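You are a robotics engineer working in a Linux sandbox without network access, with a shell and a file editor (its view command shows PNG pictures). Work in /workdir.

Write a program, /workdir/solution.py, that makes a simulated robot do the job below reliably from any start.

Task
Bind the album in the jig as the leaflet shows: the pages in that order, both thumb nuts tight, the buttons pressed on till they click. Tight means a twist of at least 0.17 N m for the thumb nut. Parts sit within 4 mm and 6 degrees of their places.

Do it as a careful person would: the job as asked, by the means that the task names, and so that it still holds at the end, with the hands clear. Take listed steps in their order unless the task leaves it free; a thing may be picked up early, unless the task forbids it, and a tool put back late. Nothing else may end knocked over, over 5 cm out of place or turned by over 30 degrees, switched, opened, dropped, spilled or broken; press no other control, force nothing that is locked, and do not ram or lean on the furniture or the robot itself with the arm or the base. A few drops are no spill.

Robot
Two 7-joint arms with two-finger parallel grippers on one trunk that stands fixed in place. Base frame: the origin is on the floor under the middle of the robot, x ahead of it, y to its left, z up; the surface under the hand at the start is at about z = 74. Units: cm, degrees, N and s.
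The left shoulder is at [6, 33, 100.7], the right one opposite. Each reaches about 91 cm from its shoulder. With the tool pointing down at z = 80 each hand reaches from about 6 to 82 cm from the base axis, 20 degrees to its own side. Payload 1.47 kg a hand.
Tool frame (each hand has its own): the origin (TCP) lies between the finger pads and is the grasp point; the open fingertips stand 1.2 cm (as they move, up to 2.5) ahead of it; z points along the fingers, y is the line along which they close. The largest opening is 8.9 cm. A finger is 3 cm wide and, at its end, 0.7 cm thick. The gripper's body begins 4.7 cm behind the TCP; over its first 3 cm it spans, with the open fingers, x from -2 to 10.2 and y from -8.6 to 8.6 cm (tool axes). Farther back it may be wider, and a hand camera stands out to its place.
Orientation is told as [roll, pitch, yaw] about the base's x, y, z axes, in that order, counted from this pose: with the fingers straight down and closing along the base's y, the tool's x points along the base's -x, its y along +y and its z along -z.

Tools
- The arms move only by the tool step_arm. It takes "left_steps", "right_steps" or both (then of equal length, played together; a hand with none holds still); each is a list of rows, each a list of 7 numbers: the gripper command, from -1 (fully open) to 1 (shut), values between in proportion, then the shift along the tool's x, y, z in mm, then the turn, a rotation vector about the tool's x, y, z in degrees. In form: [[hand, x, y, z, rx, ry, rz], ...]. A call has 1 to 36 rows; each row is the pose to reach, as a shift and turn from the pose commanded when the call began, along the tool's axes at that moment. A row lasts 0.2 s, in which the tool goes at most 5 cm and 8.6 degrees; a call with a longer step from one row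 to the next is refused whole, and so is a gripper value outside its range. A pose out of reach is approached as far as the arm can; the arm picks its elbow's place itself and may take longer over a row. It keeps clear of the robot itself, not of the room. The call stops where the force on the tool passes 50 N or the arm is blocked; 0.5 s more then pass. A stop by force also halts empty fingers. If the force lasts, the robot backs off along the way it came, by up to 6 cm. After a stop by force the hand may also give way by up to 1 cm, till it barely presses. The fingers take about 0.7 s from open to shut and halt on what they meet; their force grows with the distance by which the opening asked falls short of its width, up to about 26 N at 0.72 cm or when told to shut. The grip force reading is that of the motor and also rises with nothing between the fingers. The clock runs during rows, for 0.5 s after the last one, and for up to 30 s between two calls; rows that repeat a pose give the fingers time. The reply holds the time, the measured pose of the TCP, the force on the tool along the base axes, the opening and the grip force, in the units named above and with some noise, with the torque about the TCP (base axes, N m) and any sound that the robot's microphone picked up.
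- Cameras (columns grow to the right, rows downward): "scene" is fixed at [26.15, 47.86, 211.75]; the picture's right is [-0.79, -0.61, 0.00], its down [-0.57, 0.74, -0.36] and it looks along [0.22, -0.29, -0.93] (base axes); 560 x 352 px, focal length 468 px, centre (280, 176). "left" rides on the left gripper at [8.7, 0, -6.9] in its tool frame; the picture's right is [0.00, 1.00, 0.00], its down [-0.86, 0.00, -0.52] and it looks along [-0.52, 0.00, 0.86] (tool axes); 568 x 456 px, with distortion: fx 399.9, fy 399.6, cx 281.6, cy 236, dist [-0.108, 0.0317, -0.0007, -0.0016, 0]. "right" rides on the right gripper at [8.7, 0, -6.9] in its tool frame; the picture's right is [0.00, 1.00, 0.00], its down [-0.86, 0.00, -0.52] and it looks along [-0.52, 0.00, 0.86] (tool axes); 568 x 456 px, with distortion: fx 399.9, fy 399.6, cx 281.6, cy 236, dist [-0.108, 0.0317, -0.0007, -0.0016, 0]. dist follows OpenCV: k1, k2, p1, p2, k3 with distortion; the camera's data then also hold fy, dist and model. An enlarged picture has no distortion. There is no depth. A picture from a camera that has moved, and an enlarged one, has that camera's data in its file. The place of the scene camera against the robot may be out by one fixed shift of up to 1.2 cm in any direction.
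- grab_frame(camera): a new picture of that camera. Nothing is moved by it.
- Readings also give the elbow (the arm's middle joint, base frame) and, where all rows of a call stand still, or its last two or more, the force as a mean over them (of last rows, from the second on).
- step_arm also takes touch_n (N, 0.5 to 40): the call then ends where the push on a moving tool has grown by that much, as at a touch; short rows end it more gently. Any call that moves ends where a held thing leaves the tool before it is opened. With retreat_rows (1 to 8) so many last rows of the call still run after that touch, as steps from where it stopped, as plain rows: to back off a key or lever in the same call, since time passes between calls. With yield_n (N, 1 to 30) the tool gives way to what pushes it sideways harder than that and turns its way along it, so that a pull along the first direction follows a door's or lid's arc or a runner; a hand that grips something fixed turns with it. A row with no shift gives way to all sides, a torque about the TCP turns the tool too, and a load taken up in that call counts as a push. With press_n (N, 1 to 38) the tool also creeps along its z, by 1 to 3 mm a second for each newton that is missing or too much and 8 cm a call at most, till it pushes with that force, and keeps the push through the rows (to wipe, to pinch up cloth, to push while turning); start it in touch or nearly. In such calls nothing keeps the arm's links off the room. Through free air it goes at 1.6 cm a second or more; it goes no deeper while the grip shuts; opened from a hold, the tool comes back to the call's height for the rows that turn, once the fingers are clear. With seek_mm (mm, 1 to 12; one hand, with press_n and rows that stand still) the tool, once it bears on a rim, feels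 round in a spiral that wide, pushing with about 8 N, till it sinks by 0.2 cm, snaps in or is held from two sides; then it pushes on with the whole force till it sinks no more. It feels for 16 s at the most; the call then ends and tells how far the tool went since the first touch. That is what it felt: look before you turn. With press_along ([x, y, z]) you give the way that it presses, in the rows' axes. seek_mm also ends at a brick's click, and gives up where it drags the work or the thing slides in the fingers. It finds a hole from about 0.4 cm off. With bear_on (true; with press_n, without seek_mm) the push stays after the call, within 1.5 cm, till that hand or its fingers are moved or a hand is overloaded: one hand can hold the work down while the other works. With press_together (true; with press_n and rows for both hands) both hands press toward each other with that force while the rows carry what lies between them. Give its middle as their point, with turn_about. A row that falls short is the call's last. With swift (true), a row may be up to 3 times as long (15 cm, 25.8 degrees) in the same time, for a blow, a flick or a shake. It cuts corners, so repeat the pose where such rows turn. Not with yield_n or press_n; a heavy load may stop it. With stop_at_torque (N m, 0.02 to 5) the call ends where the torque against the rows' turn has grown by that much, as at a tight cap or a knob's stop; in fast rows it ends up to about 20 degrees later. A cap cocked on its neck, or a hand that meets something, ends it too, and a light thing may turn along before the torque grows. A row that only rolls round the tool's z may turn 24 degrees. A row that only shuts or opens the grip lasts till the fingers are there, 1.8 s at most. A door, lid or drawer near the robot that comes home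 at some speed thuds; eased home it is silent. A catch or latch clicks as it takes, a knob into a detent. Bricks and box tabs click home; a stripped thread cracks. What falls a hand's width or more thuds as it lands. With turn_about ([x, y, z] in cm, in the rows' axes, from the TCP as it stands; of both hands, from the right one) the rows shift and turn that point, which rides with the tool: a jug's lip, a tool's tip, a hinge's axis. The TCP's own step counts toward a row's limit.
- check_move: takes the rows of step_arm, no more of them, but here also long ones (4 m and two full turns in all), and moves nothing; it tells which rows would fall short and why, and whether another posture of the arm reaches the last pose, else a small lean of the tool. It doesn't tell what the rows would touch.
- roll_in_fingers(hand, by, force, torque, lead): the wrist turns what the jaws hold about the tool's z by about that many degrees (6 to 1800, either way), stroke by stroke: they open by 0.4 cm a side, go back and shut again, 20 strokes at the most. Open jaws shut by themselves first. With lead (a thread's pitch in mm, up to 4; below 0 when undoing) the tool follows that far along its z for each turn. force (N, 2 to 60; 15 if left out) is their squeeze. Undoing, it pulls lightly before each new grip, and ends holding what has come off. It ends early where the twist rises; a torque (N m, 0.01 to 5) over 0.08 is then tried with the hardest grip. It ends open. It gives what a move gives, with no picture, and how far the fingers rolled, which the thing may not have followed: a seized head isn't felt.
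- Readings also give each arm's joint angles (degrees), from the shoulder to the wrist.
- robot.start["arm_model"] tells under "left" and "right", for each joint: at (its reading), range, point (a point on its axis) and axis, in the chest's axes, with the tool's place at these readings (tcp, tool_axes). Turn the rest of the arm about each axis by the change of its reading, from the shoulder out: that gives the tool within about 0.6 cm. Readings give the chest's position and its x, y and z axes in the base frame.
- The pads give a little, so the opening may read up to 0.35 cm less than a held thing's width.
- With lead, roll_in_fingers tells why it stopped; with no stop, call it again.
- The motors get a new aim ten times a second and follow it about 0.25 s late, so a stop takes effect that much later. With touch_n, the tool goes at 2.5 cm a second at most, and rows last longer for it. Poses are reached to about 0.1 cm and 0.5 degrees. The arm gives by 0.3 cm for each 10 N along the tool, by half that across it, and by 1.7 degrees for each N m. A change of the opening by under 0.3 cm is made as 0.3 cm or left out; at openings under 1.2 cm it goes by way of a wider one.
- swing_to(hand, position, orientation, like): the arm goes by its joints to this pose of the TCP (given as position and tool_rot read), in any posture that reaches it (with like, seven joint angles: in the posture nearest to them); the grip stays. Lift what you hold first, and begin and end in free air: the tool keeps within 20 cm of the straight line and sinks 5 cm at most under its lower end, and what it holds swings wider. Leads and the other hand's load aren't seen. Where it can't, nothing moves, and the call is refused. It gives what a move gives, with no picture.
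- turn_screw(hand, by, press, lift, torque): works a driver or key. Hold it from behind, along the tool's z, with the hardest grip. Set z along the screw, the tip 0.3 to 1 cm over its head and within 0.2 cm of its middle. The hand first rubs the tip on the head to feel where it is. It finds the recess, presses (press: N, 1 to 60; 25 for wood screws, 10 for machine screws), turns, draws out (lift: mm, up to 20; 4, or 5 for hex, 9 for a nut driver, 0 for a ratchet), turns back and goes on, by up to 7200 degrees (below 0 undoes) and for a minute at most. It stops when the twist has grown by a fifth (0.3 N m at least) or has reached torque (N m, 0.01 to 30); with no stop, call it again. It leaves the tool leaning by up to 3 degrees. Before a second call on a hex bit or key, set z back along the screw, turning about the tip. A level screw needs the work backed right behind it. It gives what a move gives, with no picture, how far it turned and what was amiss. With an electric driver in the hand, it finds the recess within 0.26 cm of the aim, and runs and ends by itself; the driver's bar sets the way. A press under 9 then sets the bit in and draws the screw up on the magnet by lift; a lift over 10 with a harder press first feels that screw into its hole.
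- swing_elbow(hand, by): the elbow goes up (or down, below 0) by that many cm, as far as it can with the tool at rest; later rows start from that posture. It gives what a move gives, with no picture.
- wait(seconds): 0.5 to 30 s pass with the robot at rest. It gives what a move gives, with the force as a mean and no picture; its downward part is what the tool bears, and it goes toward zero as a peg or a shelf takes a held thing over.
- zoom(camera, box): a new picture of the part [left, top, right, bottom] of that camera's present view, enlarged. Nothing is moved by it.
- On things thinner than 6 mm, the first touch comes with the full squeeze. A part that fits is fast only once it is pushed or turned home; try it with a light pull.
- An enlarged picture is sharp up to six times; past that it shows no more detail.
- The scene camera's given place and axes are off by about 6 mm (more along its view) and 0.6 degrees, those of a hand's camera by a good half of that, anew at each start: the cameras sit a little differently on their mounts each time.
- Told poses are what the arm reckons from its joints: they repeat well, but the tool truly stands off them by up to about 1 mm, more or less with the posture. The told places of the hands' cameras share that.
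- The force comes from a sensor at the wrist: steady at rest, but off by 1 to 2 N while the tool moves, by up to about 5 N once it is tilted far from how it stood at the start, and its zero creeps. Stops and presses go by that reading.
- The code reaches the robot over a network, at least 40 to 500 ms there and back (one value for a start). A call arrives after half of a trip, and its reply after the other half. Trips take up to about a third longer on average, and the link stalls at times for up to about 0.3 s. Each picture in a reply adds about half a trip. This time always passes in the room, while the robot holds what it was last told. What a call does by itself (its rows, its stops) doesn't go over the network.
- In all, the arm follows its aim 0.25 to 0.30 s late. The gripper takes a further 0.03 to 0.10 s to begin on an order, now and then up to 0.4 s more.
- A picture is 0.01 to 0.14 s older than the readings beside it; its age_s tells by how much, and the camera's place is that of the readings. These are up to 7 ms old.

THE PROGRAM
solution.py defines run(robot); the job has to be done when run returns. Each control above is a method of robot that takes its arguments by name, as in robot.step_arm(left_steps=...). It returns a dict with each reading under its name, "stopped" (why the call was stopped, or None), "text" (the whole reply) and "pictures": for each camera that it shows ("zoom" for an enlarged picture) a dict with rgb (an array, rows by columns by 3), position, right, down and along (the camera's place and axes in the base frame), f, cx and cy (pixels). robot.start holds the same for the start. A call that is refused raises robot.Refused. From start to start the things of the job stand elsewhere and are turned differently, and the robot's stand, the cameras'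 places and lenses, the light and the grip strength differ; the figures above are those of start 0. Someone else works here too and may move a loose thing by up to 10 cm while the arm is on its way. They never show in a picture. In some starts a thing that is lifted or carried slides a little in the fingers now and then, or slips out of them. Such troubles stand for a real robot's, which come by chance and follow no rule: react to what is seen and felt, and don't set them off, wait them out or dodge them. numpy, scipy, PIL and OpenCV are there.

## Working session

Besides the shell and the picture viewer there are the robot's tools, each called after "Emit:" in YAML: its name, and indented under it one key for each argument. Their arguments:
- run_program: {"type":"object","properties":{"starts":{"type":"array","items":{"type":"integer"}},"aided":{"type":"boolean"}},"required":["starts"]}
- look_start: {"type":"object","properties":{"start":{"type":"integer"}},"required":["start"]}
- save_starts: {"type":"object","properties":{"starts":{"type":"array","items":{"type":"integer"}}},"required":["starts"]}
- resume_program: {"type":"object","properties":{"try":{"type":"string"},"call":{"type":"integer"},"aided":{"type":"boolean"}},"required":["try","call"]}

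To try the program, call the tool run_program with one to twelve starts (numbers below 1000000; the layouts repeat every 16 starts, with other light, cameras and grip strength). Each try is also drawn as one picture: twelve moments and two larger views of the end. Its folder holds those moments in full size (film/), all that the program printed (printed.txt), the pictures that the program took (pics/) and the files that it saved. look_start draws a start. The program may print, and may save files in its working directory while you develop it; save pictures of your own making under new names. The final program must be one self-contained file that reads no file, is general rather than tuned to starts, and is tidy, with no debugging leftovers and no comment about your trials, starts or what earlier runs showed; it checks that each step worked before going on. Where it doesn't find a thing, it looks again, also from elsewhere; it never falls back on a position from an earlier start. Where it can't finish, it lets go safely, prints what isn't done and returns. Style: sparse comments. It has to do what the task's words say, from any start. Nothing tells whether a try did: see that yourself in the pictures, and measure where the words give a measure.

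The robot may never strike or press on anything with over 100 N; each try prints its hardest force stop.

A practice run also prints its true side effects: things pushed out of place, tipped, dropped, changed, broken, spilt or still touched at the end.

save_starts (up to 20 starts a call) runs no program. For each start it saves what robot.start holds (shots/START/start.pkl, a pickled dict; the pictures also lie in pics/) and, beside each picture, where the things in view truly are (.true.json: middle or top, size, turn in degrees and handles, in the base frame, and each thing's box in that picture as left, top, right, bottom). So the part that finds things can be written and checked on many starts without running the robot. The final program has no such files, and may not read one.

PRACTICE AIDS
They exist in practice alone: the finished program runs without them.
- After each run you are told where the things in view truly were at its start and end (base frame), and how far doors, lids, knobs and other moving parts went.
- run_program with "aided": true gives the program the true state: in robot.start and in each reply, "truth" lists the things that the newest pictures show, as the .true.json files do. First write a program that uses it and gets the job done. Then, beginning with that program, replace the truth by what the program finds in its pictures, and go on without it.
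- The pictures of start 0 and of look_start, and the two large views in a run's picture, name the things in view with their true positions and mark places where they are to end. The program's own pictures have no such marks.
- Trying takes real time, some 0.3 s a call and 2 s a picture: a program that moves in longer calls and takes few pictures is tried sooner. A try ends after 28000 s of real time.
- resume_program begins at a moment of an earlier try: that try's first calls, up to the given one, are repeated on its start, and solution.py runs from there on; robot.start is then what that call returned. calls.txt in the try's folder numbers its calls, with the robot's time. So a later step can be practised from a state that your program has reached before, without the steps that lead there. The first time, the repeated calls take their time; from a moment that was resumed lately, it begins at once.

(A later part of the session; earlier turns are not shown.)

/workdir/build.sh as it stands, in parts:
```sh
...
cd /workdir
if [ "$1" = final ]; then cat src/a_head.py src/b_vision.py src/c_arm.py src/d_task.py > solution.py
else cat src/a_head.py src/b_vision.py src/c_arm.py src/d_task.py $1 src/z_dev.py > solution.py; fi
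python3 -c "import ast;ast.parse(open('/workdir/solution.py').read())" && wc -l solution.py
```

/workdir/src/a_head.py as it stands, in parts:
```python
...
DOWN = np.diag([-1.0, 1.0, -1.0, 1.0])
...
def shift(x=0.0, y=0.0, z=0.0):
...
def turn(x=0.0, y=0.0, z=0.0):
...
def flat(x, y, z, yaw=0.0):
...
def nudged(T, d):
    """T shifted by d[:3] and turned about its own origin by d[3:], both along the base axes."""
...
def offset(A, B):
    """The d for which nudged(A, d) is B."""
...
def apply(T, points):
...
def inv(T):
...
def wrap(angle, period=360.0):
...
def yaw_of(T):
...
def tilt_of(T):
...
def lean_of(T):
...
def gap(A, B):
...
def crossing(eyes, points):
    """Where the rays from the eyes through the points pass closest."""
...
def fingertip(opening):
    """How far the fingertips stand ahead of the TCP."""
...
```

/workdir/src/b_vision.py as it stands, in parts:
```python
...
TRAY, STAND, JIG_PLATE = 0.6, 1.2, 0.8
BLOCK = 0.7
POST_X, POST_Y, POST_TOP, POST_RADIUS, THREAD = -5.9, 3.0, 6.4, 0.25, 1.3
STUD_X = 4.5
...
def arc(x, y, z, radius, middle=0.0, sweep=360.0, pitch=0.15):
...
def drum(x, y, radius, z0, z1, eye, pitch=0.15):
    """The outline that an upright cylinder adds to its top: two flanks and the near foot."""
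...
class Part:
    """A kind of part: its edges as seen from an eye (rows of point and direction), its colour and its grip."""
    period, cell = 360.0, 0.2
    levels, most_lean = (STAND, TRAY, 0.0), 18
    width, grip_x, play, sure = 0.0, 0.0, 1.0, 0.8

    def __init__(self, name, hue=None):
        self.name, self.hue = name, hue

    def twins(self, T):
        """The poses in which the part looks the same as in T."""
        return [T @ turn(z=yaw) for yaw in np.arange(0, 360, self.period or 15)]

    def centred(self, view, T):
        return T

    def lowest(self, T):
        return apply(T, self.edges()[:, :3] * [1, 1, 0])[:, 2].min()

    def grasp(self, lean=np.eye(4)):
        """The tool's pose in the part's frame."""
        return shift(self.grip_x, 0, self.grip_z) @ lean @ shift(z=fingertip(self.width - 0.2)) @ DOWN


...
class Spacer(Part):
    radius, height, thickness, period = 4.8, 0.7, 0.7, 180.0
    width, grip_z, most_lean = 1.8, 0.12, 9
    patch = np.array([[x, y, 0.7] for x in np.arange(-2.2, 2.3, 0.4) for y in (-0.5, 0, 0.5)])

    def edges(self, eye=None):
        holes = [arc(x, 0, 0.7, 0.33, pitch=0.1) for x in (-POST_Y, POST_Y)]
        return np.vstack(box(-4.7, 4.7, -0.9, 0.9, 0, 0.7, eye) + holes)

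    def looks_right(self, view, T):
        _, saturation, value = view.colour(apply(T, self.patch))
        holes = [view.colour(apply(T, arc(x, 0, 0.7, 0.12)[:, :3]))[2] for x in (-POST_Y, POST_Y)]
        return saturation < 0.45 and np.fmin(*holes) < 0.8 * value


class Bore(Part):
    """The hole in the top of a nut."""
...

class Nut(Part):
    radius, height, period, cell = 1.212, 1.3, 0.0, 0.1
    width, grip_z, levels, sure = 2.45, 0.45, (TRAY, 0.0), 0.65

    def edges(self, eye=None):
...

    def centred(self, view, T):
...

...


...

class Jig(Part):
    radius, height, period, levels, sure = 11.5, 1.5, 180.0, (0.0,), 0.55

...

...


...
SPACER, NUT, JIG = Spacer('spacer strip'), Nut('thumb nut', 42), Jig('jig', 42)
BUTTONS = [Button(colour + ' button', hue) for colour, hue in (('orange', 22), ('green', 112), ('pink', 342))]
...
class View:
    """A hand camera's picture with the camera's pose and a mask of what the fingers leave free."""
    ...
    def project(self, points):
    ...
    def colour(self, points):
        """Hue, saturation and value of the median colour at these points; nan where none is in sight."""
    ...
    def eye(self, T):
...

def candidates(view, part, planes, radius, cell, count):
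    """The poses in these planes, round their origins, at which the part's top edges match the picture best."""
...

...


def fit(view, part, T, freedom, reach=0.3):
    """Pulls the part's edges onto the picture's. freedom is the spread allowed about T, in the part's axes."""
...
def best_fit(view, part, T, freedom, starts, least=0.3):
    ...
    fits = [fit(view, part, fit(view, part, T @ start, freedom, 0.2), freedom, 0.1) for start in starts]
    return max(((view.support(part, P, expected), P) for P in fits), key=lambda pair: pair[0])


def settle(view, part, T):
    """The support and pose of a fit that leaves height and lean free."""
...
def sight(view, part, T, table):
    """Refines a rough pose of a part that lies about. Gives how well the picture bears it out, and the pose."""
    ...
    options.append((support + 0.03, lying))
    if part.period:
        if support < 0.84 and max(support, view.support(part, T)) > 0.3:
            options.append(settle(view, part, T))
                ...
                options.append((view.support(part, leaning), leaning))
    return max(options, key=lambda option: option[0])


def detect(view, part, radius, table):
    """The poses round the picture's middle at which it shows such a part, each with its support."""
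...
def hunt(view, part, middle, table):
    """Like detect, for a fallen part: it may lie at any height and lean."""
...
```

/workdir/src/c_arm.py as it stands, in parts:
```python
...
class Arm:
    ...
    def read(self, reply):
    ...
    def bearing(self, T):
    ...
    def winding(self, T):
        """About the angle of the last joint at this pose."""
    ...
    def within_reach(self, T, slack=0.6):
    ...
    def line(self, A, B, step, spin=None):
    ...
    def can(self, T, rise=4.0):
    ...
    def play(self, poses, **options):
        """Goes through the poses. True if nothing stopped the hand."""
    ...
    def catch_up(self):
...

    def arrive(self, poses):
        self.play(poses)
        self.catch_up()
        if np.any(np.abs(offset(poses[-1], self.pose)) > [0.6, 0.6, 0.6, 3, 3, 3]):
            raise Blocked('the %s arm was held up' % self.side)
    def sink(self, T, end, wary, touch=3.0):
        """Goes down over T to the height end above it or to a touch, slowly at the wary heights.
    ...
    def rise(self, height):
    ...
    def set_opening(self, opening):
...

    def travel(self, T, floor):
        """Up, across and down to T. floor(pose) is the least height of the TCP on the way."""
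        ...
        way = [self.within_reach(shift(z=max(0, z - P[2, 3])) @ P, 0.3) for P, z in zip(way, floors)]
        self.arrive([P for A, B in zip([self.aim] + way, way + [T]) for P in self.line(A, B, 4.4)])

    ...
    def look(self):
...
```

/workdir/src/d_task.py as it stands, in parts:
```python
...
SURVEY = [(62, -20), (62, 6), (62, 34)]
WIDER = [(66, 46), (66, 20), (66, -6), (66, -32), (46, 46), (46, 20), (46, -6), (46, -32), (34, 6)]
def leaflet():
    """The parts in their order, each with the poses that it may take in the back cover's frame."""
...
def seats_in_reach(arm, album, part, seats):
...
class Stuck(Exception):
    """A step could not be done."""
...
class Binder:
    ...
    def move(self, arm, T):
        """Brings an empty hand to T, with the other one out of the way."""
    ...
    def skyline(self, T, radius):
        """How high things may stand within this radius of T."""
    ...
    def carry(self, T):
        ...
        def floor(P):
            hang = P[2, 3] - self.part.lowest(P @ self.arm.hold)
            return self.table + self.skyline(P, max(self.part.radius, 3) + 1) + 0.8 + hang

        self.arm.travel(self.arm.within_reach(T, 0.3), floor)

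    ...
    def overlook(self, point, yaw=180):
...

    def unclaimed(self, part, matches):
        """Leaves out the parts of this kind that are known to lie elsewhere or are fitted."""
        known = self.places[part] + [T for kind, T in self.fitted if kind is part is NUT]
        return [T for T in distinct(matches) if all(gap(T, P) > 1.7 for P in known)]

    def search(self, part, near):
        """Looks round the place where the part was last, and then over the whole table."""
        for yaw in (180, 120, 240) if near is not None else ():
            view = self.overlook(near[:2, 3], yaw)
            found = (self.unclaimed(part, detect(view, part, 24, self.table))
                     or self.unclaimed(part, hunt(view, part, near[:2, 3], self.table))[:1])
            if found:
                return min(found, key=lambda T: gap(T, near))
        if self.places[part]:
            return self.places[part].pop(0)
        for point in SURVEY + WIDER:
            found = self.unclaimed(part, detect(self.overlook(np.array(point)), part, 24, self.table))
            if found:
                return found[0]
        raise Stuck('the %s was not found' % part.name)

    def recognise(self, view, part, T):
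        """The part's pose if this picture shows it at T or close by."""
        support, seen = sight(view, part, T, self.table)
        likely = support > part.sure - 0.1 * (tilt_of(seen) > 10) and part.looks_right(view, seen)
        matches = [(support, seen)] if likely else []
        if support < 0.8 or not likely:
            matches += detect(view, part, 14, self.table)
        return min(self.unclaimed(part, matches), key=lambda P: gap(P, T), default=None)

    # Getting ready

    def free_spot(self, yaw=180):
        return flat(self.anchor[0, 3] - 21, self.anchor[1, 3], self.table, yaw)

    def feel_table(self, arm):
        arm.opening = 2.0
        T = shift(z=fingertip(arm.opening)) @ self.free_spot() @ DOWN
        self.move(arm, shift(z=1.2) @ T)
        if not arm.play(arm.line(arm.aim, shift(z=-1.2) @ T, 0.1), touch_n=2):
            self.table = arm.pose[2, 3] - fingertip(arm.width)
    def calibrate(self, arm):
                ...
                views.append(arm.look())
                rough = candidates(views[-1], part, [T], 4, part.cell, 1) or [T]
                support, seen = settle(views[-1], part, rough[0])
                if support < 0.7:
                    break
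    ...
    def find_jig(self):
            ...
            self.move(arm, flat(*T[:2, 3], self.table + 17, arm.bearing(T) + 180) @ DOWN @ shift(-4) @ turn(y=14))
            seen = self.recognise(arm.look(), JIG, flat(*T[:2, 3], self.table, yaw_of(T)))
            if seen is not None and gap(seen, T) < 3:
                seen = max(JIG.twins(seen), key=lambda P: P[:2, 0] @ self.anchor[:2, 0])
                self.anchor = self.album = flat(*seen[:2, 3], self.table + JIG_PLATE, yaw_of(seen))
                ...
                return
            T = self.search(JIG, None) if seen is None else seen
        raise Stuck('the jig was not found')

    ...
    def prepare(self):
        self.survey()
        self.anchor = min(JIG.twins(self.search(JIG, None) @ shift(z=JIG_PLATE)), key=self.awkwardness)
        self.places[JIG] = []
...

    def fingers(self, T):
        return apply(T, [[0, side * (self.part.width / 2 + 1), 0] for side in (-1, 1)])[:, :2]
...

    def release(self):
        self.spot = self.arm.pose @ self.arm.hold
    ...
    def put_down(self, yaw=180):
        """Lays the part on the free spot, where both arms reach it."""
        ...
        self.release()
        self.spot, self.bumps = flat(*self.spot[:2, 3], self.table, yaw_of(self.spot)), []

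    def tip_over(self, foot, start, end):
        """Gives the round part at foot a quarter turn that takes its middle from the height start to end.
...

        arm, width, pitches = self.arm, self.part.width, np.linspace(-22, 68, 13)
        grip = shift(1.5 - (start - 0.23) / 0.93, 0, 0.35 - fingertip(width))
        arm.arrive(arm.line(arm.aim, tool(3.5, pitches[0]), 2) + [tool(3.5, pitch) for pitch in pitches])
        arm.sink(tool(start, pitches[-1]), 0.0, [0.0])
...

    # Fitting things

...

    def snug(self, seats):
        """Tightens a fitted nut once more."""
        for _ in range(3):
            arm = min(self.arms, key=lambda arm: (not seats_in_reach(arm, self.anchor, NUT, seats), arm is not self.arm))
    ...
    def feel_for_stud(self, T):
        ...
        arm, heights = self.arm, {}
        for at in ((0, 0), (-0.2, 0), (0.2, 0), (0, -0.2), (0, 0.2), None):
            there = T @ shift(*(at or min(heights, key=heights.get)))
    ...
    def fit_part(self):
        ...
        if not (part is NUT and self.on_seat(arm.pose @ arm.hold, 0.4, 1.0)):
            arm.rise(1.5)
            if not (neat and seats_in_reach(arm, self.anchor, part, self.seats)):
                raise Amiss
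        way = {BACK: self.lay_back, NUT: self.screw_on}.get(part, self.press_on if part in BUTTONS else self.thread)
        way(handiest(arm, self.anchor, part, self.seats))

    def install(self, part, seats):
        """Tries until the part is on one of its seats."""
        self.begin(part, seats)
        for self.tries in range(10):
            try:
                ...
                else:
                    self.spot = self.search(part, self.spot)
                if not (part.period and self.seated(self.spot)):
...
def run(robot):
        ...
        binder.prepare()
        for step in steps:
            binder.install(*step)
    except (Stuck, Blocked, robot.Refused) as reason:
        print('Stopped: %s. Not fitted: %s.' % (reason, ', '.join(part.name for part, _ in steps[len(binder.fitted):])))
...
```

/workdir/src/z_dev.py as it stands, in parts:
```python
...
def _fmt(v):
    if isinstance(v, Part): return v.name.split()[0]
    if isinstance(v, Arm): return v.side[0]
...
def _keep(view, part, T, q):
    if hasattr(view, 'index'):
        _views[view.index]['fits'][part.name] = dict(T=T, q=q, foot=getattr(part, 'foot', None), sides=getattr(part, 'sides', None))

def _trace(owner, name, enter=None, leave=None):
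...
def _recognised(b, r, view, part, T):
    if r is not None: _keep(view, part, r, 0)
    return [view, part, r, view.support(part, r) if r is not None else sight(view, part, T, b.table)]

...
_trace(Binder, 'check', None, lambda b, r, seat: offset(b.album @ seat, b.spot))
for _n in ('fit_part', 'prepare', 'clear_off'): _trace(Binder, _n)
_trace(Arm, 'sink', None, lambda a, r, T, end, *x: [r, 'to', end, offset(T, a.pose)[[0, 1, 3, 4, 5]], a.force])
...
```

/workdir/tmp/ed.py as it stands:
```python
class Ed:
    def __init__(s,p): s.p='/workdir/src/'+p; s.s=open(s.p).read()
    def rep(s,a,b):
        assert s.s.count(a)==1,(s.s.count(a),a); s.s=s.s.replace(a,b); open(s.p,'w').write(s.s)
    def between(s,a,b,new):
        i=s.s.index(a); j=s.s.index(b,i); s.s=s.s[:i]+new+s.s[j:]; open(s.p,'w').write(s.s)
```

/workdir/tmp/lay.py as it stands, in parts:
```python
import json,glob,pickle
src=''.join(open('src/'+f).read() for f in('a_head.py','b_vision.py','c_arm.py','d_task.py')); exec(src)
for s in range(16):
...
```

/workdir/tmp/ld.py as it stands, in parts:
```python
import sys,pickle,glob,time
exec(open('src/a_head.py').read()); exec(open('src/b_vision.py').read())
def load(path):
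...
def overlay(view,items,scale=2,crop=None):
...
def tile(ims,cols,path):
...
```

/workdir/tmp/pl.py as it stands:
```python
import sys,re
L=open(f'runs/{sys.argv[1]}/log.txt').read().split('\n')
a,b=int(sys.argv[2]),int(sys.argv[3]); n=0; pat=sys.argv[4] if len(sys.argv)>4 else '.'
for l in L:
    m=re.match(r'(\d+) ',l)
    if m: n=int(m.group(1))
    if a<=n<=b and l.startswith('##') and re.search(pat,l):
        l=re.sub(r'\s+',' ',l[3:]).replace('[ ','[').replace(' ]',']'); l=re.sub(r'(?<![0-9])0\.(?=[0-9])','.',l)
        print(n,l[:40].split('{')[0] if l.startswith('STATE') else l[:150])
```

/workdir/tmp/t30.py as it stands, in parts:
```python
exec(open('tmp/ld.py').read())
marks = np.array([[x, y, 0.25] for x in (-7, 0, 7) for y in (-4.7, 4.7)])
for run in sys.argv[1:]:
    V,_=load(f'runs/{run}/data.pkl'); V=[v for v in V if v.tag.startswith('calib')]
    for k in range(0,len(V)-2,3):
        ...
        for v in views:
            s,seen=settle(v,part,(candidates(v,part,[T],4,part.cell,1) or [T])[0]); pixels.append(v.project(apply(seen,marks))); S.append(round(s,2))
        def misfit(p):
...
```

View /workdir/tmp/a.png

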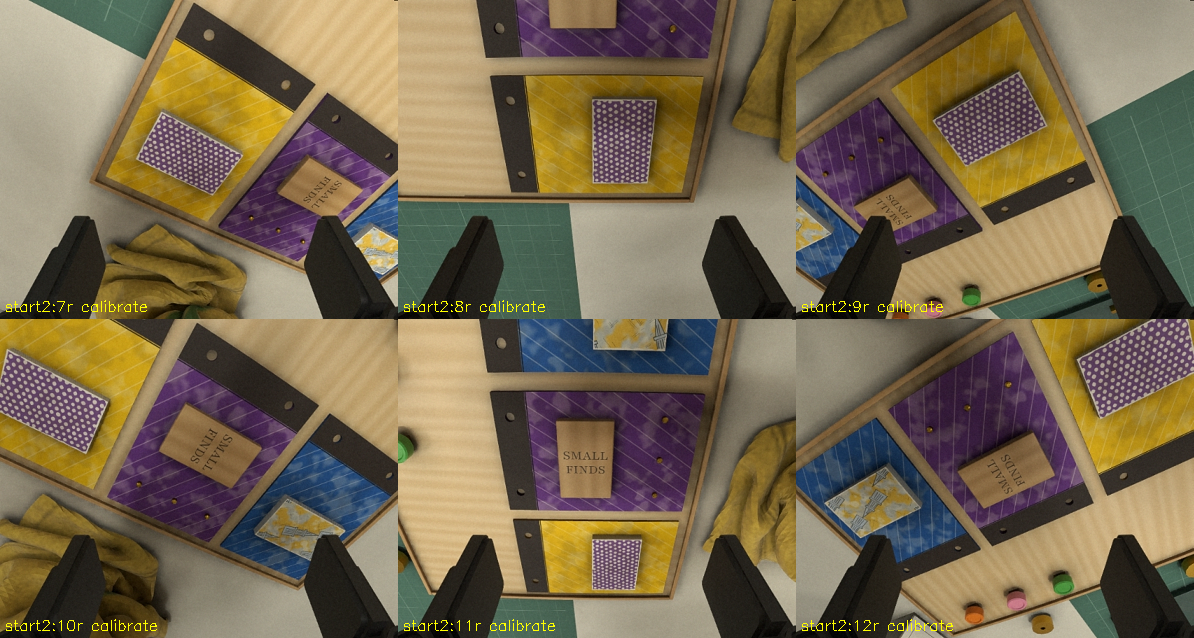

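```bash
cd /workdir; sed -i 's/s,seen=settle(v,part,(candidates(v,part,\[T\],4,part.cell,1) or \[T\])\[0\])/s,seen=max((settle(v,part,P) for P in candidates(v,part,[shift(z=z)@T for z in (-.6,-.3,0,.3,.6)],4,part.cell,1) or [T]),key=lambda p:p[0])/' tmp/t30.py; time python3 tmp/t30.py 028_start2 028_start0 028_start8 028_start12 022_start48 022_start49 022_start50 022_start53 | cut -c1-110; for s in 2 8 12; do echo == $s; python3 tmp/pl.py 028_start$s 50 200 'sink|take|put_down|!!' | cut -c1-110 | head -40; done
```

```text
028_start2 left teal  [0.94, 0.95, 0.94] max 1.4 rms 0.24 [ 0.56  0.18 -0.35 -0.12  0.09 -0.02] [[0.1, 0.1], [
028_start2 right yello [0.94, 0.95, 0.93] max 0.9 rms 0.14 [ 0.03 -0.36 -0.27  0.04 -0.05  0.05] [[0.1, 0.1], 
028_start2 right purpl [0.92, 0.93, 0.91] max 0.9 rms 0.28 [ 0.04 -0.36 -0.27 -0.01 -0.1   0.05] [[-0.4, 0.1],
028_start2 right blue  [0.95, 0.95, 0.93] max 0.9 rms 0.21 [ 0.02 -0.37 -0.27 -0.    0.02  0.05] [[0.0, -0.2],
028_start0 left teal  [0.94, 0.94, 0.93] max 1.6 rms 0.24 [-0.08  0.11 -0.63 -0.22 -0.23 -0.02] [[-0.1, 0.2], 
028_start0 right yello [0.94, 0.94, 0.93] max 1.1 rms 0.12 [ 0.12  0.15 -0.43 -0.04 -0.05 -0.02] [[0.1, -0.1],
028_start8 left teal  [0.95, 0.95, 0.94] max 1.2 rms 0.15 [-0.36 -0.04  0.47  0.18  0.02  0.  ] [[-0.0, 0.1], 
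028_start8 right yello [0.92, 0.94, 0.92] max 1.1 rms 0.29 [ 0.19  0.16  0.43 -0.27  0.3  -0.02] [[-0.1, 0.3],
028_start12 left teal  [0.95, 0.95, 0.94] max 0.6 rms 0.15 [ 0.15 -0.17  0.02  0.07  0.24  0.02] [[0.0, -0.0],
028_start12 right yello [0.94, 0.94, 0.93] max 1.3 rms 0.25 [ 0.18  0.12 -0.53 -0.22  0.08 -0.03] [[0.1, -0.3]
022_start48 right yello [0.94, 0.95, 0.93] max 1.0 rms 0.18 [ 0.38  0.2  -0.14  0.05  0.1  -0.04] [[-0.2, -0.0
022_start48 left teal  [0.94, 0.95, 0.94] max 0.8 rms 0.17 [-0.33  0.25  0.33 -0.15 -0.05 -0.04] [[-0.0, 0.0],
022_start49 right yello [0.94, 0.94, 0.93] max 0.5 rms 0.19 [-0.2  -0.19  0.02  0.02  0.04  0.02] [[0.0, 0.1],
022_start49 left teal  [0.93, 0.94, 0.93] max 1.5 rms 0.22 [-0.14 -0.03  0.6   0.18  0.28  0.  ] [[-0.0, -0.2]
022_start50 right yello [0.94, 0.95, 0.93] max 0.4 rms 0.14 [-0.09  0.07  0.08 -0.14  0.08 -0.01] [[-0.1, 0.1]
022_start50 left teal  [0.95, 0.95, 0.94] max 0.5 rms 0.15 [ 0.03 -0.12 -0.2  -0.07 -0.04  0.02] [[-0.1, 0.0],
022_start50 left red p [0.94, 0.95, 0.92] max 0.7 rms 0.41 [ 0.03 -0.08 -0.18 -0.01 -0.07  0.01] [[-0.1, 0.5],
022_start53 right yello [0.93, 0.94, 0.92] max 0.5 rms 0.18 [ 0.07 -0.22  0.18  0.07 -0.05  0.03] [[-0.1, -0.0
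022_start53 left teal  [0.94, 0.94, 0.94] max 0.9 rms 0.17 [-0.3   0.38 -0.37 -0.03 -0.04 -0.06] [[0.1, 0.1], 
== 2
62 < sink (.02,to,.00,[.05, .01, .0, .0, .0],[-.2, .1, -.1])
63 < take (r,True,2.45,[.03, .0, .02, .0, .1, -.0])
64 > put_down thumb
66 < sink (-.01,to,-.60,[-.01, -.05, -.0, -.6, -.1],[-.3, .2, .0])
68 < put_down <36.17 -.83 73.98 y-90.1 t.0>
70 < sink (.04,to,.00,[.01, -.05, -.1, -.0, .0],[-.5, .9, -.3])
73 < sink (.08,to,-.10,[.05, -.03, -.1, .28, .09],[.1, .0, .4])
81 < sink (-.02,to,.00,[.05, -.03, -.0, .07, .29],[-.8, 1.1, -.3])
93 < sink (-.05,to,.00,[.05, -.0, .21, -.35, -.0],[-.1, -.1, -.3])
94 < take (r,True,2.48,[.05, .0, .05, -.1, -.4, .0])
97 < sink (-1.06,to,-1.30,[.04, .03, -.0, .1, .1],[-.1, .2, .2])
107 < sink (.01,to,.00,[.02, -.02, -.32, .02, -.1],[.0, .2, .0])
108 < take (r,True,1.93,[.07, .0, -.16, -.2, -.1, .0])
109 > put_down green
111 < sink (.01,to,-.60,[.03, .03, .1, -.1, .1],[-.4, -.1, .2])
113 < put_down <36.19 -.78 73.98 y-89.9 t.0>
115 < sink (-.02,to,.00,[.04, .04, -.0, .07, .29],[-.7, 1.1, -.4])
118 < sink (.38,to,-.10,[.0, .04, .3, .09, .06],[.0, -.2, .2])
126 < sink (-.03,to,.00,[.0, .07, .0, .04, -.21],[-.8, .8, -.4])
129 < sink (.70,to,-.10,[-.04, -.0, .1, -.0, -.1],[.1, -.1, .5])
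137 < sink (.05,to,.00,[-.02, .05, -.3, .04, -.01],[-.8, .7, -.3])
140 < sink (.41,to,-.10,[-.09, -.02, .1, .09, -.04],[.1, -.2, .2])
148 < sink (-.03,to,.00,[-.06, .06, -.1, -.08, .11],[-.7, .9, -.3])
151 < sink (.68,to,-.10,[-.01, -.03, -.1, -.0, .0],[-.3, -.6, .4])
== 8
50 < sink (-.02,to,-.60,[-.01, -.02, .1, -.3, .2],[.1, -.1, .0])
52 < put_down <31.31 7.05 74.02 y-89.8 t.0>
54 < sink (.02,to,.00,[-.02, -.02, -.2, -.0, .0],[.4, -.7, -.5])
57 < sink (-.00,to,-.10,[-.02, .02, .0, .19, -.07],[-.6, .3, .4])
65 < sink (-.07,to,.00,[.0, .04, .0, .04, -.01],[.5, -.9, -.5])
68 < sink (.54,to,-.10,[-.02, .02, -.1, .09, -.04],[-.7, .6, .2])
76 < sink (.05,to,.00,[.0, -.0, -.1, -.08, .01],[.3, -.5, -.7])
79 < sink (.11,to,-.10,[-.04, -.04, .2, -.0, .0],[-.6, .6, .2])
87 < sink (-.06,to,.00,[.02, .0, -.1, .15, -.13],[.2, -.6, -.8])
90 < sink (.13,to,-.10,[-.01, .05, -.0, -.09, -.16],[-.8, .0, .3])
99 < sink (.01,to,.00,[-.04, -.01, .05, .09, .2],[.0, -.3, -.1])
100 < take (r,True,2.39,[-.04, .0, -.01, .1, .0, -.2])
103 < sink (-1.00,to,-1.30,[.02, .07, .05, -.1, -.05],[.1, -.5, .1])
113 < sink (.00,to,.00,[.03, -.01, -.02, -.36, .4],[-.4, -.1, -.3])
114 < take (r,True,2.01,[.04, .0, -.03, -.2, -.3, -.4])
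115 > put_down green
117 < sink (.01,to,-.60,[.04, -.01, .1, -.0, -.3],[.2, .0, .3])
119 < put_down <31.34 7.05 74.02 y-90.7 t.0>
121 < sink (-.03,to,.00,[-.02, .01, .1, .3, -.06],[.0, -.6, -.2])
124 < sink (.31,to,-.10,[-.1, -.02, .1, -.0, .0],[-.8, .4, .0])
132 < sink (.03,to,.00,[.05, .04, -.2, .11, .08],[.0, -.9, -.7])
135 < sink (.64,to,-.10,[.0, .08, -.2, .09, -.04],[-.5, .2, .0])
143 < sink (-.03,to,.00,[.01, .08, .2, .0, .1],[.3, -.9, -.4])
== 12
60 < sink (.07,to,.00,[-.01, -.15, .03, .1, -.3],[.1, -.3, .1])
61 < take (r,True,2.40,[-.04, .0, -.08, .1, -.1, .3])
62 > put_down thumb
64 < sink (.02,to,-.60,[.07, .05, .1, -.3, .1],[.2, -.1, .3])
66 < put_down <45.13 9.63 74.00 y-89.6 t.0>
68 < sink (-.04,to,.00,[.03, .04, -.2, .04, -.01],[-.6, -.1, 1.3])
71 < sink (.04,to,-.10,[.02, .02, .1, .0, .1],[.3, -.1, .2])
79 < sink (.00,to,.00,[-.06, .06, -.1, .0, -.1],[-.8, -.3, 1.2])
82 < sink (.58,to,-.10,[-.02, .07, .2, .0, .1],[.3, -.2, .0])
90 < sink (-.02,to,.00,[.02, .04, .1, .22, -.24],[-1.0, -.3, 1.1])
93 < sink (.12,to,-.10,[-.02, -.03, -.4, .09, .06],[-.2, -.6, .0])
101 < sink (.06,to,.00,[-.02, .05, .0, .11, -.12],[-.7, -.1, 1.3])
104 < sink (.16,to,-.10,[.07, .01, .3, .0, .1],[.2, -.2, -.1])
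118 < sink (.01,to,.00,[-.02, -.03, -.07, .27, .1],[.3, .2, .0])
119 < take (l,True,2.40,[-.03, .0, -.0, -.2, .3, .4])
122 < sink (-.01,to,-1.30,[-.04, -.01, .0, .0, .0],[.2, .3, .2])
132 < sink (.04,to,.00,[.05, -.09, .0, .0, .0],[.0, -.1, -.2])
133 < take (l,True,2.00,[.1, .0, -.06, -.0, -.1, -.0])
134 > put_down green
136 < sink (.02,to,-.60,[.07, -.01, .1, -.3, -.2],[.2, -.1, .2])
138 < put_down <45.13 9.63 74.00 y89.8 t.0>
140 < sink (.15,to,.00,[.03, -.07, .2, -.19, .16],[.8, -1.2, 1.2])
143 < sink (.41,to,-.10,[.0, -.05, -.1, -.19, -.07],[-.3, .4, .1])
151 < sink (.26,to,.00,[-.07, -.06, .1, .23, .04],[.8, -1.0, 1.5])
real	1m16.713s
user	1m8.690s
sys	0m8.161s
```

```bash
cd /workdir; python3 - <<'E'
exec(open('/workdir/tmp/ed.py').read())
d=Ed('d_task.py')
d.rep('''                rough = candidates(views[-1], part, [T], 4, part.cell, 1) or [T]
                support, seen = settle(views[-1], part, rough[0])
''','''                planes = [shift(z=z) @ T for z in (-0.6, -0.3, 0, 0.3, 0.6)]
                rough = candidates(views[-1], part, planes, 4, part.cell, 1) or [T]
                support, seen = strongest(settle(views[-1], part, P) for P in rough)
''')
d.rep("np.linspace(-22, 68, 13)","np.linspace(-14, 72, 12)")
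d.rep("        grip = shift(1.5 - (start - 0.23) / 0.93, 0, 0.35 - fingertip(width))\n","        grip = shift(1.65 - 0.94 * start, 0, 0.15 + 0.35 * start - fingertip(width))\n")
b=Ed('b_vision.py')
b.rep('''def candidates(view''','''def strongest(matches):
    """The match with the most support, which comes first in each."""
    return max(matches, key=lambda match: match[0], default=None)


def candidates(view''')
b.rep("    return max(((view.support(part, P, expected), P) for P in fits), key=lambda pair: pair[0])","    return strongest((view.support(part, P, expected), P) for P in fits)")
b.rep("    return max(options, key=lambda option: option[0])\n\n\ndef detect","    return strongest(options)\n\n\ndef detect")
E
cat > tmp/t31.py <<'E'
exec(open('tmp/ld.py').read())
ims=[]
for run in ('028_start2','028_start8','028_start12'):
    for i,d in enumerate(pickle.load(open(f'runs/{run}/data.pkl','rb'))['views']):
        if not d['tag'].startswith('_run'): continue
        c=[t for t in d['truth'] if t['tilt'] and t['name'].startswith('green')]
        if not c: continue
        t=c[0]; v=View(d['pic'],d['tool'],d['mount'],d['width']); c=v.project(np.array(t['centre'],float)); s=240/100
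        im=cv2.getRectSubPix(overlay(v,[],s),(240,240),tuple(map(float,c*s))); cv2.putText(im,'%s:%d %d'%(run[9:],i,t['tilt']),(2,12),0,.45,(0,255,255)); ims.append(im)
tile(ims,5,'tmp/a.png')
E
python3 tmp/t31.py
```

```text
(no output)
```

View /workdir/tmp/a.png

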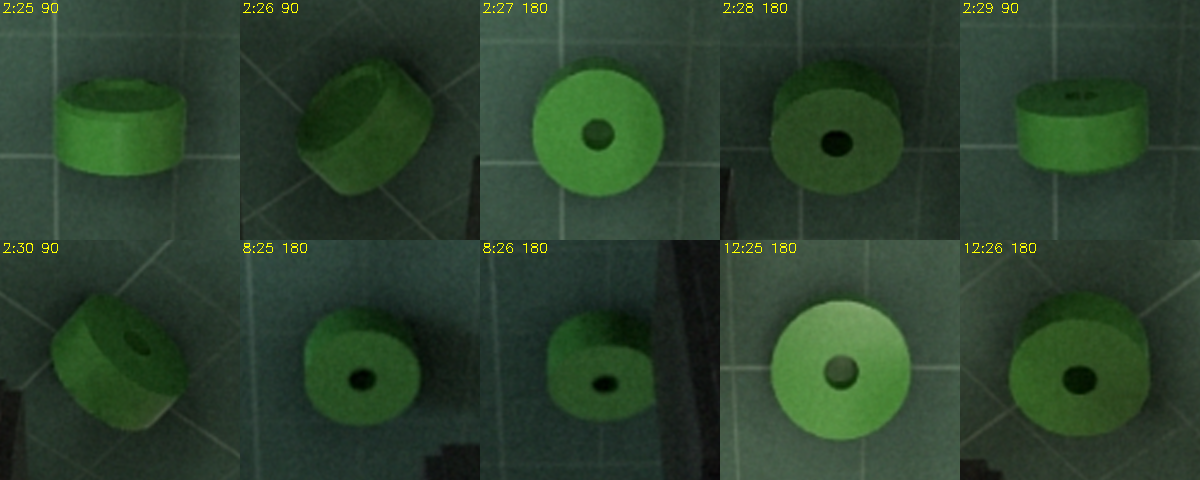

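```bash
cd /workdir; python3 - <<'E'
exec(open('/workdir/tmp/ed.py').read())
b=Ed('b_vision.py')
b.rep("BLOCK = 0.7\n","BLOCK, DISC, HUB = 0.7, 0.9, 0.675\n")
b.rep('''    width, grip_x, play, sure = 0.0, 0.0, 1.0, 0.8

    def __init__(self, name, hue=None):
        self.name, self.hue = name, hue
''','''    width, grip_x, slides, play, sure = 0.0, 0.0, (0.0,), 1.0, 0.8

    def __init__(self, name, hue=None):
        self.name, self.hue = name, hue
        self.proper, self.postures = self, [self]
''')
b.rep("    width, grip_z, most_lean = 1.8, 0.12, 9\n","    width, grip_z, slides, most_lean = 1.8, 0.12, (0.0, 2.2, 4.4), 9\n")
b.between("class Nut(Part):","class Jig(Part):",'''class Round(Part):
    """A small round part. Once fallen it may lie upside down or stand on its rim."""
    period, cell, sure = 0.0, 0.1, 0.65

    def __init__(self, name, hue):
        super().__init__(name, hue)
        self.postures += [Upturned(self), OnEdge(self)]

    def face(self, view, T):
        """Whether the upper face has the right colour, and whether it has a hole."""
        ring, hole = (view.colour(apply(T, arc(0, 0, self.height, r, pitch=0.08)[:, :3])) for r in (0.55, 0.1))
        return self.coloured(*ring), hole[2] < 0.8 * ring[2], hole[1] < 0.85 * ring[1]


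class Nut(Round):
    radius, height = 1.212, 1.3
    width, grip_z, levels = 2.45, 0.45, (TRAY, 0.0)

    def edges(self, eye=None):
        top = [arc(0, 0, 1.3, self.radius), arc(0, 0, 1.3, Bore.radius, pitch=0.08)]
        return np.vstack(top + drum(0, 0, self.radius, 1.3 - DISC, 1.3, eye))

    def centred(self, view, T):
        return (candidates(view, Bore('bore'), [T], 0.75, 0.05, 1) or [T])[0]

    def coloured(self, hue, saturation, value):
        return abs(wrap(hue - self.hue)) < 28 and max(saturation, value - 0.2) > 0.55

    def looks_right(self, view, T):
        coloured, dark, dull = self.face(view, T)
        return coloured and (dark or dull)


class Button(Round):
    radius, height = 0.965, DISC
    width, grip_z = 1.95, 0.25

    def edges(self, eye=None):
        if eye is None:
            return arc(0, 0, 0.6, self.radius, pitch=0.1)
        facing = np.degrees(np.arctan2(eye[1], eye[0]))
        top = [arc(0, 0, 0.85, self.radius, facing + 180, 180, 0.1), arc(0, 0, 0.88, 0.62, pitch=0.25)]
        near = drum(0, 0, self.radius, 0, 0.85, eye, 0.1) or [arc(0, 0, 0.85, self.radius, facing, 180, 0.1)]
        return np.vstack(top + near)

    def coloured(self, hue, saturation, _):
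        spread, least = (11, 0.6) if self.hue == 22 else (28, 0.15)
        return abs(wrap(hue - self.hue)) < spread and saturation > least

    def looks_right(self, view, T):
        coloured, dark, _ = self.face(view, T)
        return coloured and not dark


class Upturned(Part):
    period, cell, sure = 0.0, 0.1, 0.65
    grip_z, levels = 0.25, (TRAY, 0.0)

    def __init__(self, part):
        super().__init__(part.name)
        self.proper, self.radius, self.height, self.width = part, part.radius, part.height, part.width

    def edges(self, eye=None):
        top = [arc(0, 0, DISC, self.radius), arc(0, 0, self.height, 0.26, pitch=0.08)]
        hub = drum(0, 0, HUB, DISC, self.height, eye) if self.height > DISC else []
        return np.vstack(top + drum(0, 0, self.radius, 0, DISC, eye) + hub)

    def centred(self, view, T):
        return self.proper.centred(view, T)

    def looks_right(self, view, T):
        coloured, dark, dull = self.proper.face(view, T)
        return coloured and (dark or dull)


class OnEdge(Part):
    """Its axis lies along x."""
    period, cell, sure, levels = 180.0, 0.1, 0.65, (TRAY, 0.0)

    def __init__(self, part):
        super().__init__(part.name)
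        self.proper, self.radius, self.width = part, part.radius + 0.15, part.width
        self.height, self.grip_z = 2 * part.radius, part.radius - 0.5

    def edges(self, eye=None):
        r, side = self.proper.radius, -1 if eye is not None and eye[0] < 0 else 1
        T = shift(-side * DISC / 2, 0, r) @ turn(y=90 * side)
        at = apply(inv(T), [0, 0, 30] if eye is None else eye)
        face = arc(0, 0, DISC, r, np.degrees(np.arctan2(at[1], at[0])), 360 if at[2] > 3 else 180)
        edges = np.vstack(drum(0, 0, r, 0, DISC, at) + [face])
        points = apply(T, edges[:, :3])
        if eye is None:
            points[:, 2] = np.round(points[:, 2] / 0.3) * 0.3
        return np.hstack([points, edges[:, 3:] @ T[:3, :3].T])

    def looks_right(self, view, T):
        crown = [[x, y, self.height - 0.1] for x in (-0.2, 0, 0.2) for y in np.arange(-0.6, 0.7, 0.2)]
        return self.proper.coloured(*view.colour(apply(T, crown)))


''')
b.rep("    if part.period:\n        leans","    if part.radius > 3:\n        leans")
d=Ed('d_task.py')
d.between("    def unclaimed(self","    # Getting ready",'''    def unclaimed(self, part, matches):
        """Leaves out the parts of this kind that are known to lie elsewhere or are fitted."""
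        known = self.places[part] + [T for kind, T in self.fitted if kind is part is NUT]
        return [(support, T) for support, T in matches if all(gap(T, P) > 1.7 for P in known)]

    def identify(self, part, near, find):
        """The posture and pose of the best match that find gives, if there is one."""
        matches = [(support - 0.01 * gap(T, near), posture, T) for posture in (part.postures if self.tries else [part])
                   for support, T in self.unclaimed(part, find(posture))]
        return matches and strongest(matches)[1:]

    def search(self, part, near):
        """Looks round the place where the part was last, and then over the whole table."""
        def lying(posture):
            return self.unclaimed(part, detect(view, posture, 24, self.table))

        def fallen(posture):
            matches = lying(posture)
            return matches if matches and part.period else matches + hunt(view, posture, near[:2, 3], self.table)

        for yaw in (180, 120, 240) if near is not None else ():
            view = self.overlook(near[:2, 3], yaw)
            if found := self.identify(part, near, fallen):
                return found
        if self.places[part]:
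            return part, self.places[part].pop(0)
        for point in SURVEY + WIDER:
            view = self.overlook(np.array(point))
            if found := self.identify(part, shift(*point), lying):
                return found
        raise Stuck('the %s was not found' % part.name)

    def recognise(self, view, part, T):
        """The part's posture and pose if this picture shows it at T or close by."""
        def find(posture):
            support, seen = sight(view, posture, T, self.table)
            likely = support > posture.sure - 0.1 * (tilt_of(seen) > 10) and posture.looks_right(view, seen)
            others = [] if likely and support > 0.8 else detect(view, posture, 14, self.table)
            return [(support, seen)] + others if likely else others

        return self.identify(part, T, find)

''')
d.rep('''            seen = self.recognise(arm.look(), JIG, flat(*T[:2, 3], self.table, yaw_of(T)))
            if seen is not None and gap(seen, T) < 3:
                seen = max(JIG.twins(seen), key''','''            found = self.recognise(arm.look(), JIG, flat(*T[:2, 3], self.table, yaw_of(T)))
            if found and gap(found[1], T) < 3:
                seen = max(JIG.twins(found[1]), key''')
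d.rep("            T = self.search(JIG, None) if seen is None else seen\n","            _, T = found or self.search(JIG, None)\n")
d.rep("JIG.twins(self.search(JIG, None) @","JIG.twins(self.search(JIG, None)[1] @")
d.between("    def fingers(self, T):","    def release(self):",'''    def obstacles(self):
        """Points on top of the known things, and where the fingers have met something."""
        things = self.fitted + [(JIG, self.anchor @ shift(z=-JIG_PLATE))]
        things += [(part, T) for part, places in self.places.items() for T in places]
        posts = [apply(self.anchor, arc(POST_X, y, POST_TOP, POST_RADIUS)[:, :3]) for y in (-POST_Y, POST_Y) if self.fitted]
        return np.vstack([apply(T, part.edges()[:, :3]) for part, T in things] + posts + self.bumps)

    def opening(self):
        return min(self.arm.span, self.part.width + (0.5 if self.bumps else self.part.play))

    def clash(self, tool, points):
        """How far over this pose the points would stop the hand. It widens from the fingertips upwards."""
        x, y, z = apply(inv(tool), points).T
        over = fingertip(self.opening()) - z - np.maximum(0, np.abs(y) - self.opening() / 2 - 0.9) / 0.45
        return over[(np.abs(x) < 2.0) & (np.abs(y) > self.part.width / 2 - 0.1)].max(initial=0)

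    def grasps(self, arm, T):
        """The tool poses in which this arm can take the part at T, each with what it costs."""
        part, tilt, outward = self.part, lean_of(T), turn(z=arm.bearing(T) - yaw_of(T))[:3, 0]
        middle = shift(*apply(T, [0, 0, part.height / 2]))
        # A long part that leans is followed as far as the arm can; the hand leans to reach further.
        for slide, follow in product(part.slides, (1, 0.6, 0.3) if part.period and tilt_of(T) > 2 else (0,)):
            base = middle @ turn(*follow * tilt) @ turn(z=yaw_of(T))
            base = nudged(base, np.r_[slide * T[:3, 0], 0, 0, 0]) @ shift(z=0.015 * (1 - follow) * tilt_of(T) - part.height / 2)
            for lean in range(0, part.most_lean + 1, 3):
                tool = base @ part.grasp(turn(lean * outward[1], -lean * outward[0]))
                if arm.can(tool):
                    askew = lean * (1 + abs(outward[1])) + (1 - follow) * np.degrees(abs(T[2, 1]))
                    yield tool, lean + slide > 0, askew + 4 * slide + 30 * (0 < follow < 1) + abs(arm.winding(tool)) / 60
                    break

    def plan_grasp(self, T, change=1000):
        """The best arm, tool pose and pose of the part for taking it at T. change is the cost of changing arms."""
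        options, points = [], self.obstacles()
        for arm in self.arms:
            detour = 0 if seats_in_reach(arm, self.anchor, self.part, self.seats) else 20
            for twin in self.part.twins(T):
                for tool, makeshift, cost in self.grasps(arm, twin):
                    cost += max(detour, 25 * makeshift) + 100 * self.clash(tool, points) + change * (arm is not self.arm)
                    options.append((cost, arm, tool, twin))
        if not options:
            raise Stuck('the %s is out of reach' % self.part.name)
        return min(options, key=lambda option: option[0])[1:]

    def approach(self):
        """Looks at the part from high and low over it. Gives both views with the poses seen in them,
        or nothing if the part lies so differently that the hand has to come anew."""
        part, looks = self.part, []
        arm, tool, _ = self.plan_grasp(self.spot, 0.5)
        higher = 1.5 * (self.tries % 3)
        for low in (False, True):
            if low:
                arm.opening = self.opening()
                arm.travel(arm.within_reach(shift(z=3 + higher) @ tool, 0.3), lambda P, z=arm.aim[2, 3]: z - 0.1,
                           **({'touch_n': 8} if self.tries else {}))
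            else:
                arm.opening = arm.span
                height = max(7, self.table + 11 - tool[2, 3]) + higher
                self.move(arm, shift(z=height) @ tool @ shift(0 if part.period else -4))
            view, before = arm.look(), self.spot
            found = self.recognise(view, part.proper, before)
            if not found:
                raise Amiss
            self.part, self.spot = found
            best, better, _ = self.plan_grasp(self.spot)
            turned = low and part.period and np.abs(offset(tool, better)[3:]).max() > 15
            if self.part is not part or best is not arm or gap(self.spot, before) > 1.5 or turned:
                return None
            tool = better
            looks.append((view, self.spot))
        return looks

    def take(self):
        """Grips the part. False if it was hard to get at, so that it sits badly in the fingers."""
        looks = None
        for _ in range(4):
            looks = looks or self.approach()
        if not looks:
            raise Amiss
        arm, part, (view, T), level = self.arm, self.part, looks[1], True
        if not part.period:
            tops = [apply(seen, [0, 0, part.height]) for _, seen in looks]
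            T = shift(*(crossing([view.camera[:3, 3] for view, _ in looks], tops) - tops[1])) @ T
            z = self.table + min(part.levels, key=lambda z: abs(self.table + z - T[2, 3]))
            level = tilt_of(T) < 8 and abs(T[2, 3] - z) < 0.3
            if level:
                T = fit(view, part, flat(*T[:2, 3], z, yaw_of(T)), [0.3, 0.3, 0, 0, 0, 0])
        best, tool, T = self.plan_grasp(T)
        if best is not arm:
            raise Amiss
        if np.abs(offset(arm.aim, tool)[3:]).max() > 3:
            arm.travel(shift(z=arm.aim[2, 3] - tool[2, 3]) @ tool, lambda P: 0, touch_n=8)
        height = arm.sink(tool, 0.0, [0.0])
        if height < min(part.height - part.grip_z - 0.2, 0.65) and self.grip():
            arm.hold = inv(arm.pose) @ T
            arm.hold[1, 3] = 0
            miss = part.grasp() @ arm.hold
            return tilt_of(miss) < 8 and abs(miss[0, 3]) < 1 if part.period else level and tilt_of(miss) < 2 and height < 0.25
        self.bumps.append(apply(tool, [[0, side * (part.width / 2 + 0.6), fingertip(arm.opening) - 0.6] for side in (-1, 1)]))
        arm.rise(4)
        raise Amiss

    def grip(self):
        """Shuts the fingers on the part, and opens them again if they hold something else or nothing."""
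        arm, width = self.arm, self.part.width
        arm.set_opening(width - 0.9)
        if abs(arm.width - width) < 0.3:
            arm.held = arm.width
        else:
            arm.set_opening(width + self.part.play)
        return bool(arm.held)

''')
d.between("    def tip_over(self","    # Fitting things",'''    def tip_over(self, foot, middle):
        """Gives the round part that stands at foot, with its middle this high, a quarter turn.
        The hand leans so far that it grips with a corner of its fingers."""
        def tool(z, pitch):
            return foot @ shift(z=z) @ DOWN @ turn(y=pitch) @ corner

        arm, pitches = self.arm, np.linspace(-14, 72, 12)
        corner = shift(1.65 - 0.94 * middle, 0, 0.15 + 0.35 * middle - fingertip(self.part.width))
        arm.arrive(arm.line(arm.aim, tool(3.5, pitches[0]), 2) + [tool(3.5, pitch) for pitch in pitches])
        arm.sink(tool(middle, pitches[-1]), 0.0, [0.0])
        if not self.grip():
            arm.rise(4)
            raise Amiss
        arm.hold = inv(arm.pose) @ foot
        arm.arrive([tool(3.5, pitch) for pitch in pitches[::-1]])
        arm.sink(tool(0, pitches[0]), DISC / 2, [0.6, 1.1], 2.5)
        arm.set_opening(self.part.width + 1.0)
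        arm.rise(3)

    def turn_up(self):
        """Sets a round part down and turns it upright; from its rim it may come to lie upside down instead."""
        yaw = 90 * np.sign(self.arm.shoulder[1])
        self.put_down(yaw)
        if isinstance(self.part, Upturned):
            self.tip_over(self.spot, DISC / 2)
        self.tip_over(self.spot, self.part.proper.radius)

''')
d.rep("""        self.spot, self.bumps = flat(*self.spot[:2, 3], self.table, yaw_of(self.spot)), []""","""        self.spot, self.bumps = flat(*self.spot[:2, 3], self.table, yaw_of(self.spot) if self.part.radius > 3 else yaw), []""")
d.rep("""            arm.rise(1.5)
            if not (neat""","""            arm.rise(1.5)
            if part is not part.proper:
                self.turn_up()
                raise Amiss
            if not (neat""")
d.rep("                    self.spot = self.search(part, self.spot)","                    self.part, self.spot = self.search(part, self.spot)")
d.rep("for self.tries in range(10):","for self.tries in range(14):")
d.rep("self.skyline(P, max(self.part.radius, 3) + 1)","self.skyline(P, radius)")
d.rep("        self.arm.travel(self.arm.within_reach(T, 0.3), floor)","        radius = max(self.part.radius, 3) + 1 + abs(self.arm.hold[0, 3])\n        self.arm.travel(self.arm.within_reach(T, 0.3), floor)")
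d.rep("""        for step in steps:
            binder.install(*step)
""","""        for part, seats in steps:
            if part is BUTTONS[0]:
                binder.snug()
            binder.install(part, seats)
        if binder.jolted:
            binder.snug()
""")
d.rep('''    def snug(self, seats):
        """Tightens a fitted nut once more."""
''','''    def snug(self):
        """Tightens both nuts once more: drawing one down eases the other."""
        for part, seats in leaflet():
            if part is NUT:
                self.tighten(seats)

    def tighten(self, seats):
''')
d.rep("((0, 0), (-0.2, 0), (0.2, 0), (0, -0.2), (0, 0.2), None)","((0, 0), (-0.2, 0), (0.2, 0), (0.1, 0.17), (-0.1, -0.17), (-0.1, 0.17), (0.1, -0.17), None)")
c=Ed('c_arm.py')
c.rep("    def arrive(self, poses):\n        self.play(poses)\n        self.catch_up()\n","    def arrive(self, poses, **options):\n        self.play(poses, **options)\n        self.catch_up()\n")
c.rep("    def travel(self, T, floor):","    def travel(self, T, floor, **options):")
c.rep("for P in self.line(A, B, 4.4)])","for P in self.line(A, B, 4.4)], **options)")
z=Ed('z_dev.py')
z.rep('''    if r is not None: _keep(view, part, r, 0)
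    return [view, part, r, view.support(part, r) if r is not None else sight(view, part, T, b.table)]''','''    if r: _keep(view, r[0], r[1], 0)
    return [view, *r, view.support(*r)] if r else [view, part, None, sight(view, part, T, b.table)]''')
z.rep("    if isinstance(v, Part): return v.name.split()[0]","    if isinstance(v, Part): return v.name.split()[0] + ('' if v.proper is v else '/' + type(v).__name__)")
z.rep("dict(T=T, q=q,","dict(T=T, q=q, posture=type(part).__name__,")
z.rep("for _n in ('fit_part',","_trace(Arm, 'press', None, lambda a, r, f: [r, f, a.pose, a.force])\n_trace(Binder, 'turn_up', lambda b: b.part)\n_trace(Binder, 'tighten', lambda b, s: '')\nfor _n in ('fit_part',")
E
./build.sh; cat tmp/t21.py; cat tmp/mknut.py
```

```text
1503 solution.py
exec(open('tmp/ld.py').read())
D=pickle.load(open('tmp/nuts.pkl','rb')); rng=np.random.default_rng(0); bad=0; n=0; E=[]; Q=[]
kinds=sys.argv[1].split(',')
for d in D:
    if d['kind'] not in kinds: continue
    part={p.name.split()[0]:p for p in BUTTONS+[NUT]}[d['kind']]
    v=d['v']; view=View(v['pic'],v['tool'],v['mount'],v['width'])
    c=[t for t in v['truth'] if t['name'].startswith(d['kind'])]
    if not c: continue
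    t=min(c,key=lambda t:np.hypot(*(np.array(t['centre'][:2])-v['tool'][:2,3])))
    C=np.array(t['centre'])
    if np.hypot(*(C[:2]-v['tool'][:2,3]))>6: continue
    row=[]
    for k in range(3):
        T=flat(*(C[:2]+rng.uniform(-.3,.3,2)),C[2]-part.height/2+rng.uniform(-.2,.2))
        q,S=sight(view,part,T,d['table']); ok=q>part.sure-0.1*(tilt_of(S)>10) and part.looks_right(view,S)
        e=apply(S,[0,0,part.height*.55])-C; n+=1; bad+=not ok
        if ok: E.append(e); Q.append(q)
        row.append((ok,round(q,2),np.round(e,2).tolist(),round(tilt_of(S))))
    if not all(r[0] and np.hypot(*r[2][:2])<.3 for r in row): print(d['run'],d['i'],t['tilt'],str(row).replace('np.','').replace('True_','T').replace('False_','F').replace(' ',''))
print(n,bad,np.abs(E).mean(0).round(3),np.percentile(Q,[0,5,25,50]).round(2))
# collects views that show nuts or buttons, with their true places
import pickle,glob,re,numpy as np,os
exec(open('tmp/ld.py').read())
out=[]
for run in sorted(glob.glob('runs/01[6789]_*')):
    if not os.path.exists(run+'/data.pkl'): continue
    try: d=pickle.load(open(run+'/data.pkl','rb'))
    except Exception as e: continue
    L=open(run+'/log.txt').read(); m=re.findall(r'## < feel_table (\S+)',L)
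    if not m: continue
    table=float(m[-1]); n=0
    for m in re.finditer(r'## < recognise \(v(\d+),(thumb|orange|green|pink),(None|<.*?>)',L):
        v=d['views'][int(m.group(1))]
        out.append(dict(run=run[5:],i=int(m.group(1)),kind=m.group(2),got=m.group(3),table=table,v={k:v[k] for k in('pic','tool','mount','width','truth')})); n+=1
    print(run,n,end='; ')
pickle.dump(out,open('tmp/nuts.pkl','wb')); print(len(out)); print(out[0]['v']['truth'][:2] if out[0]['v']['truth'] else None)
```

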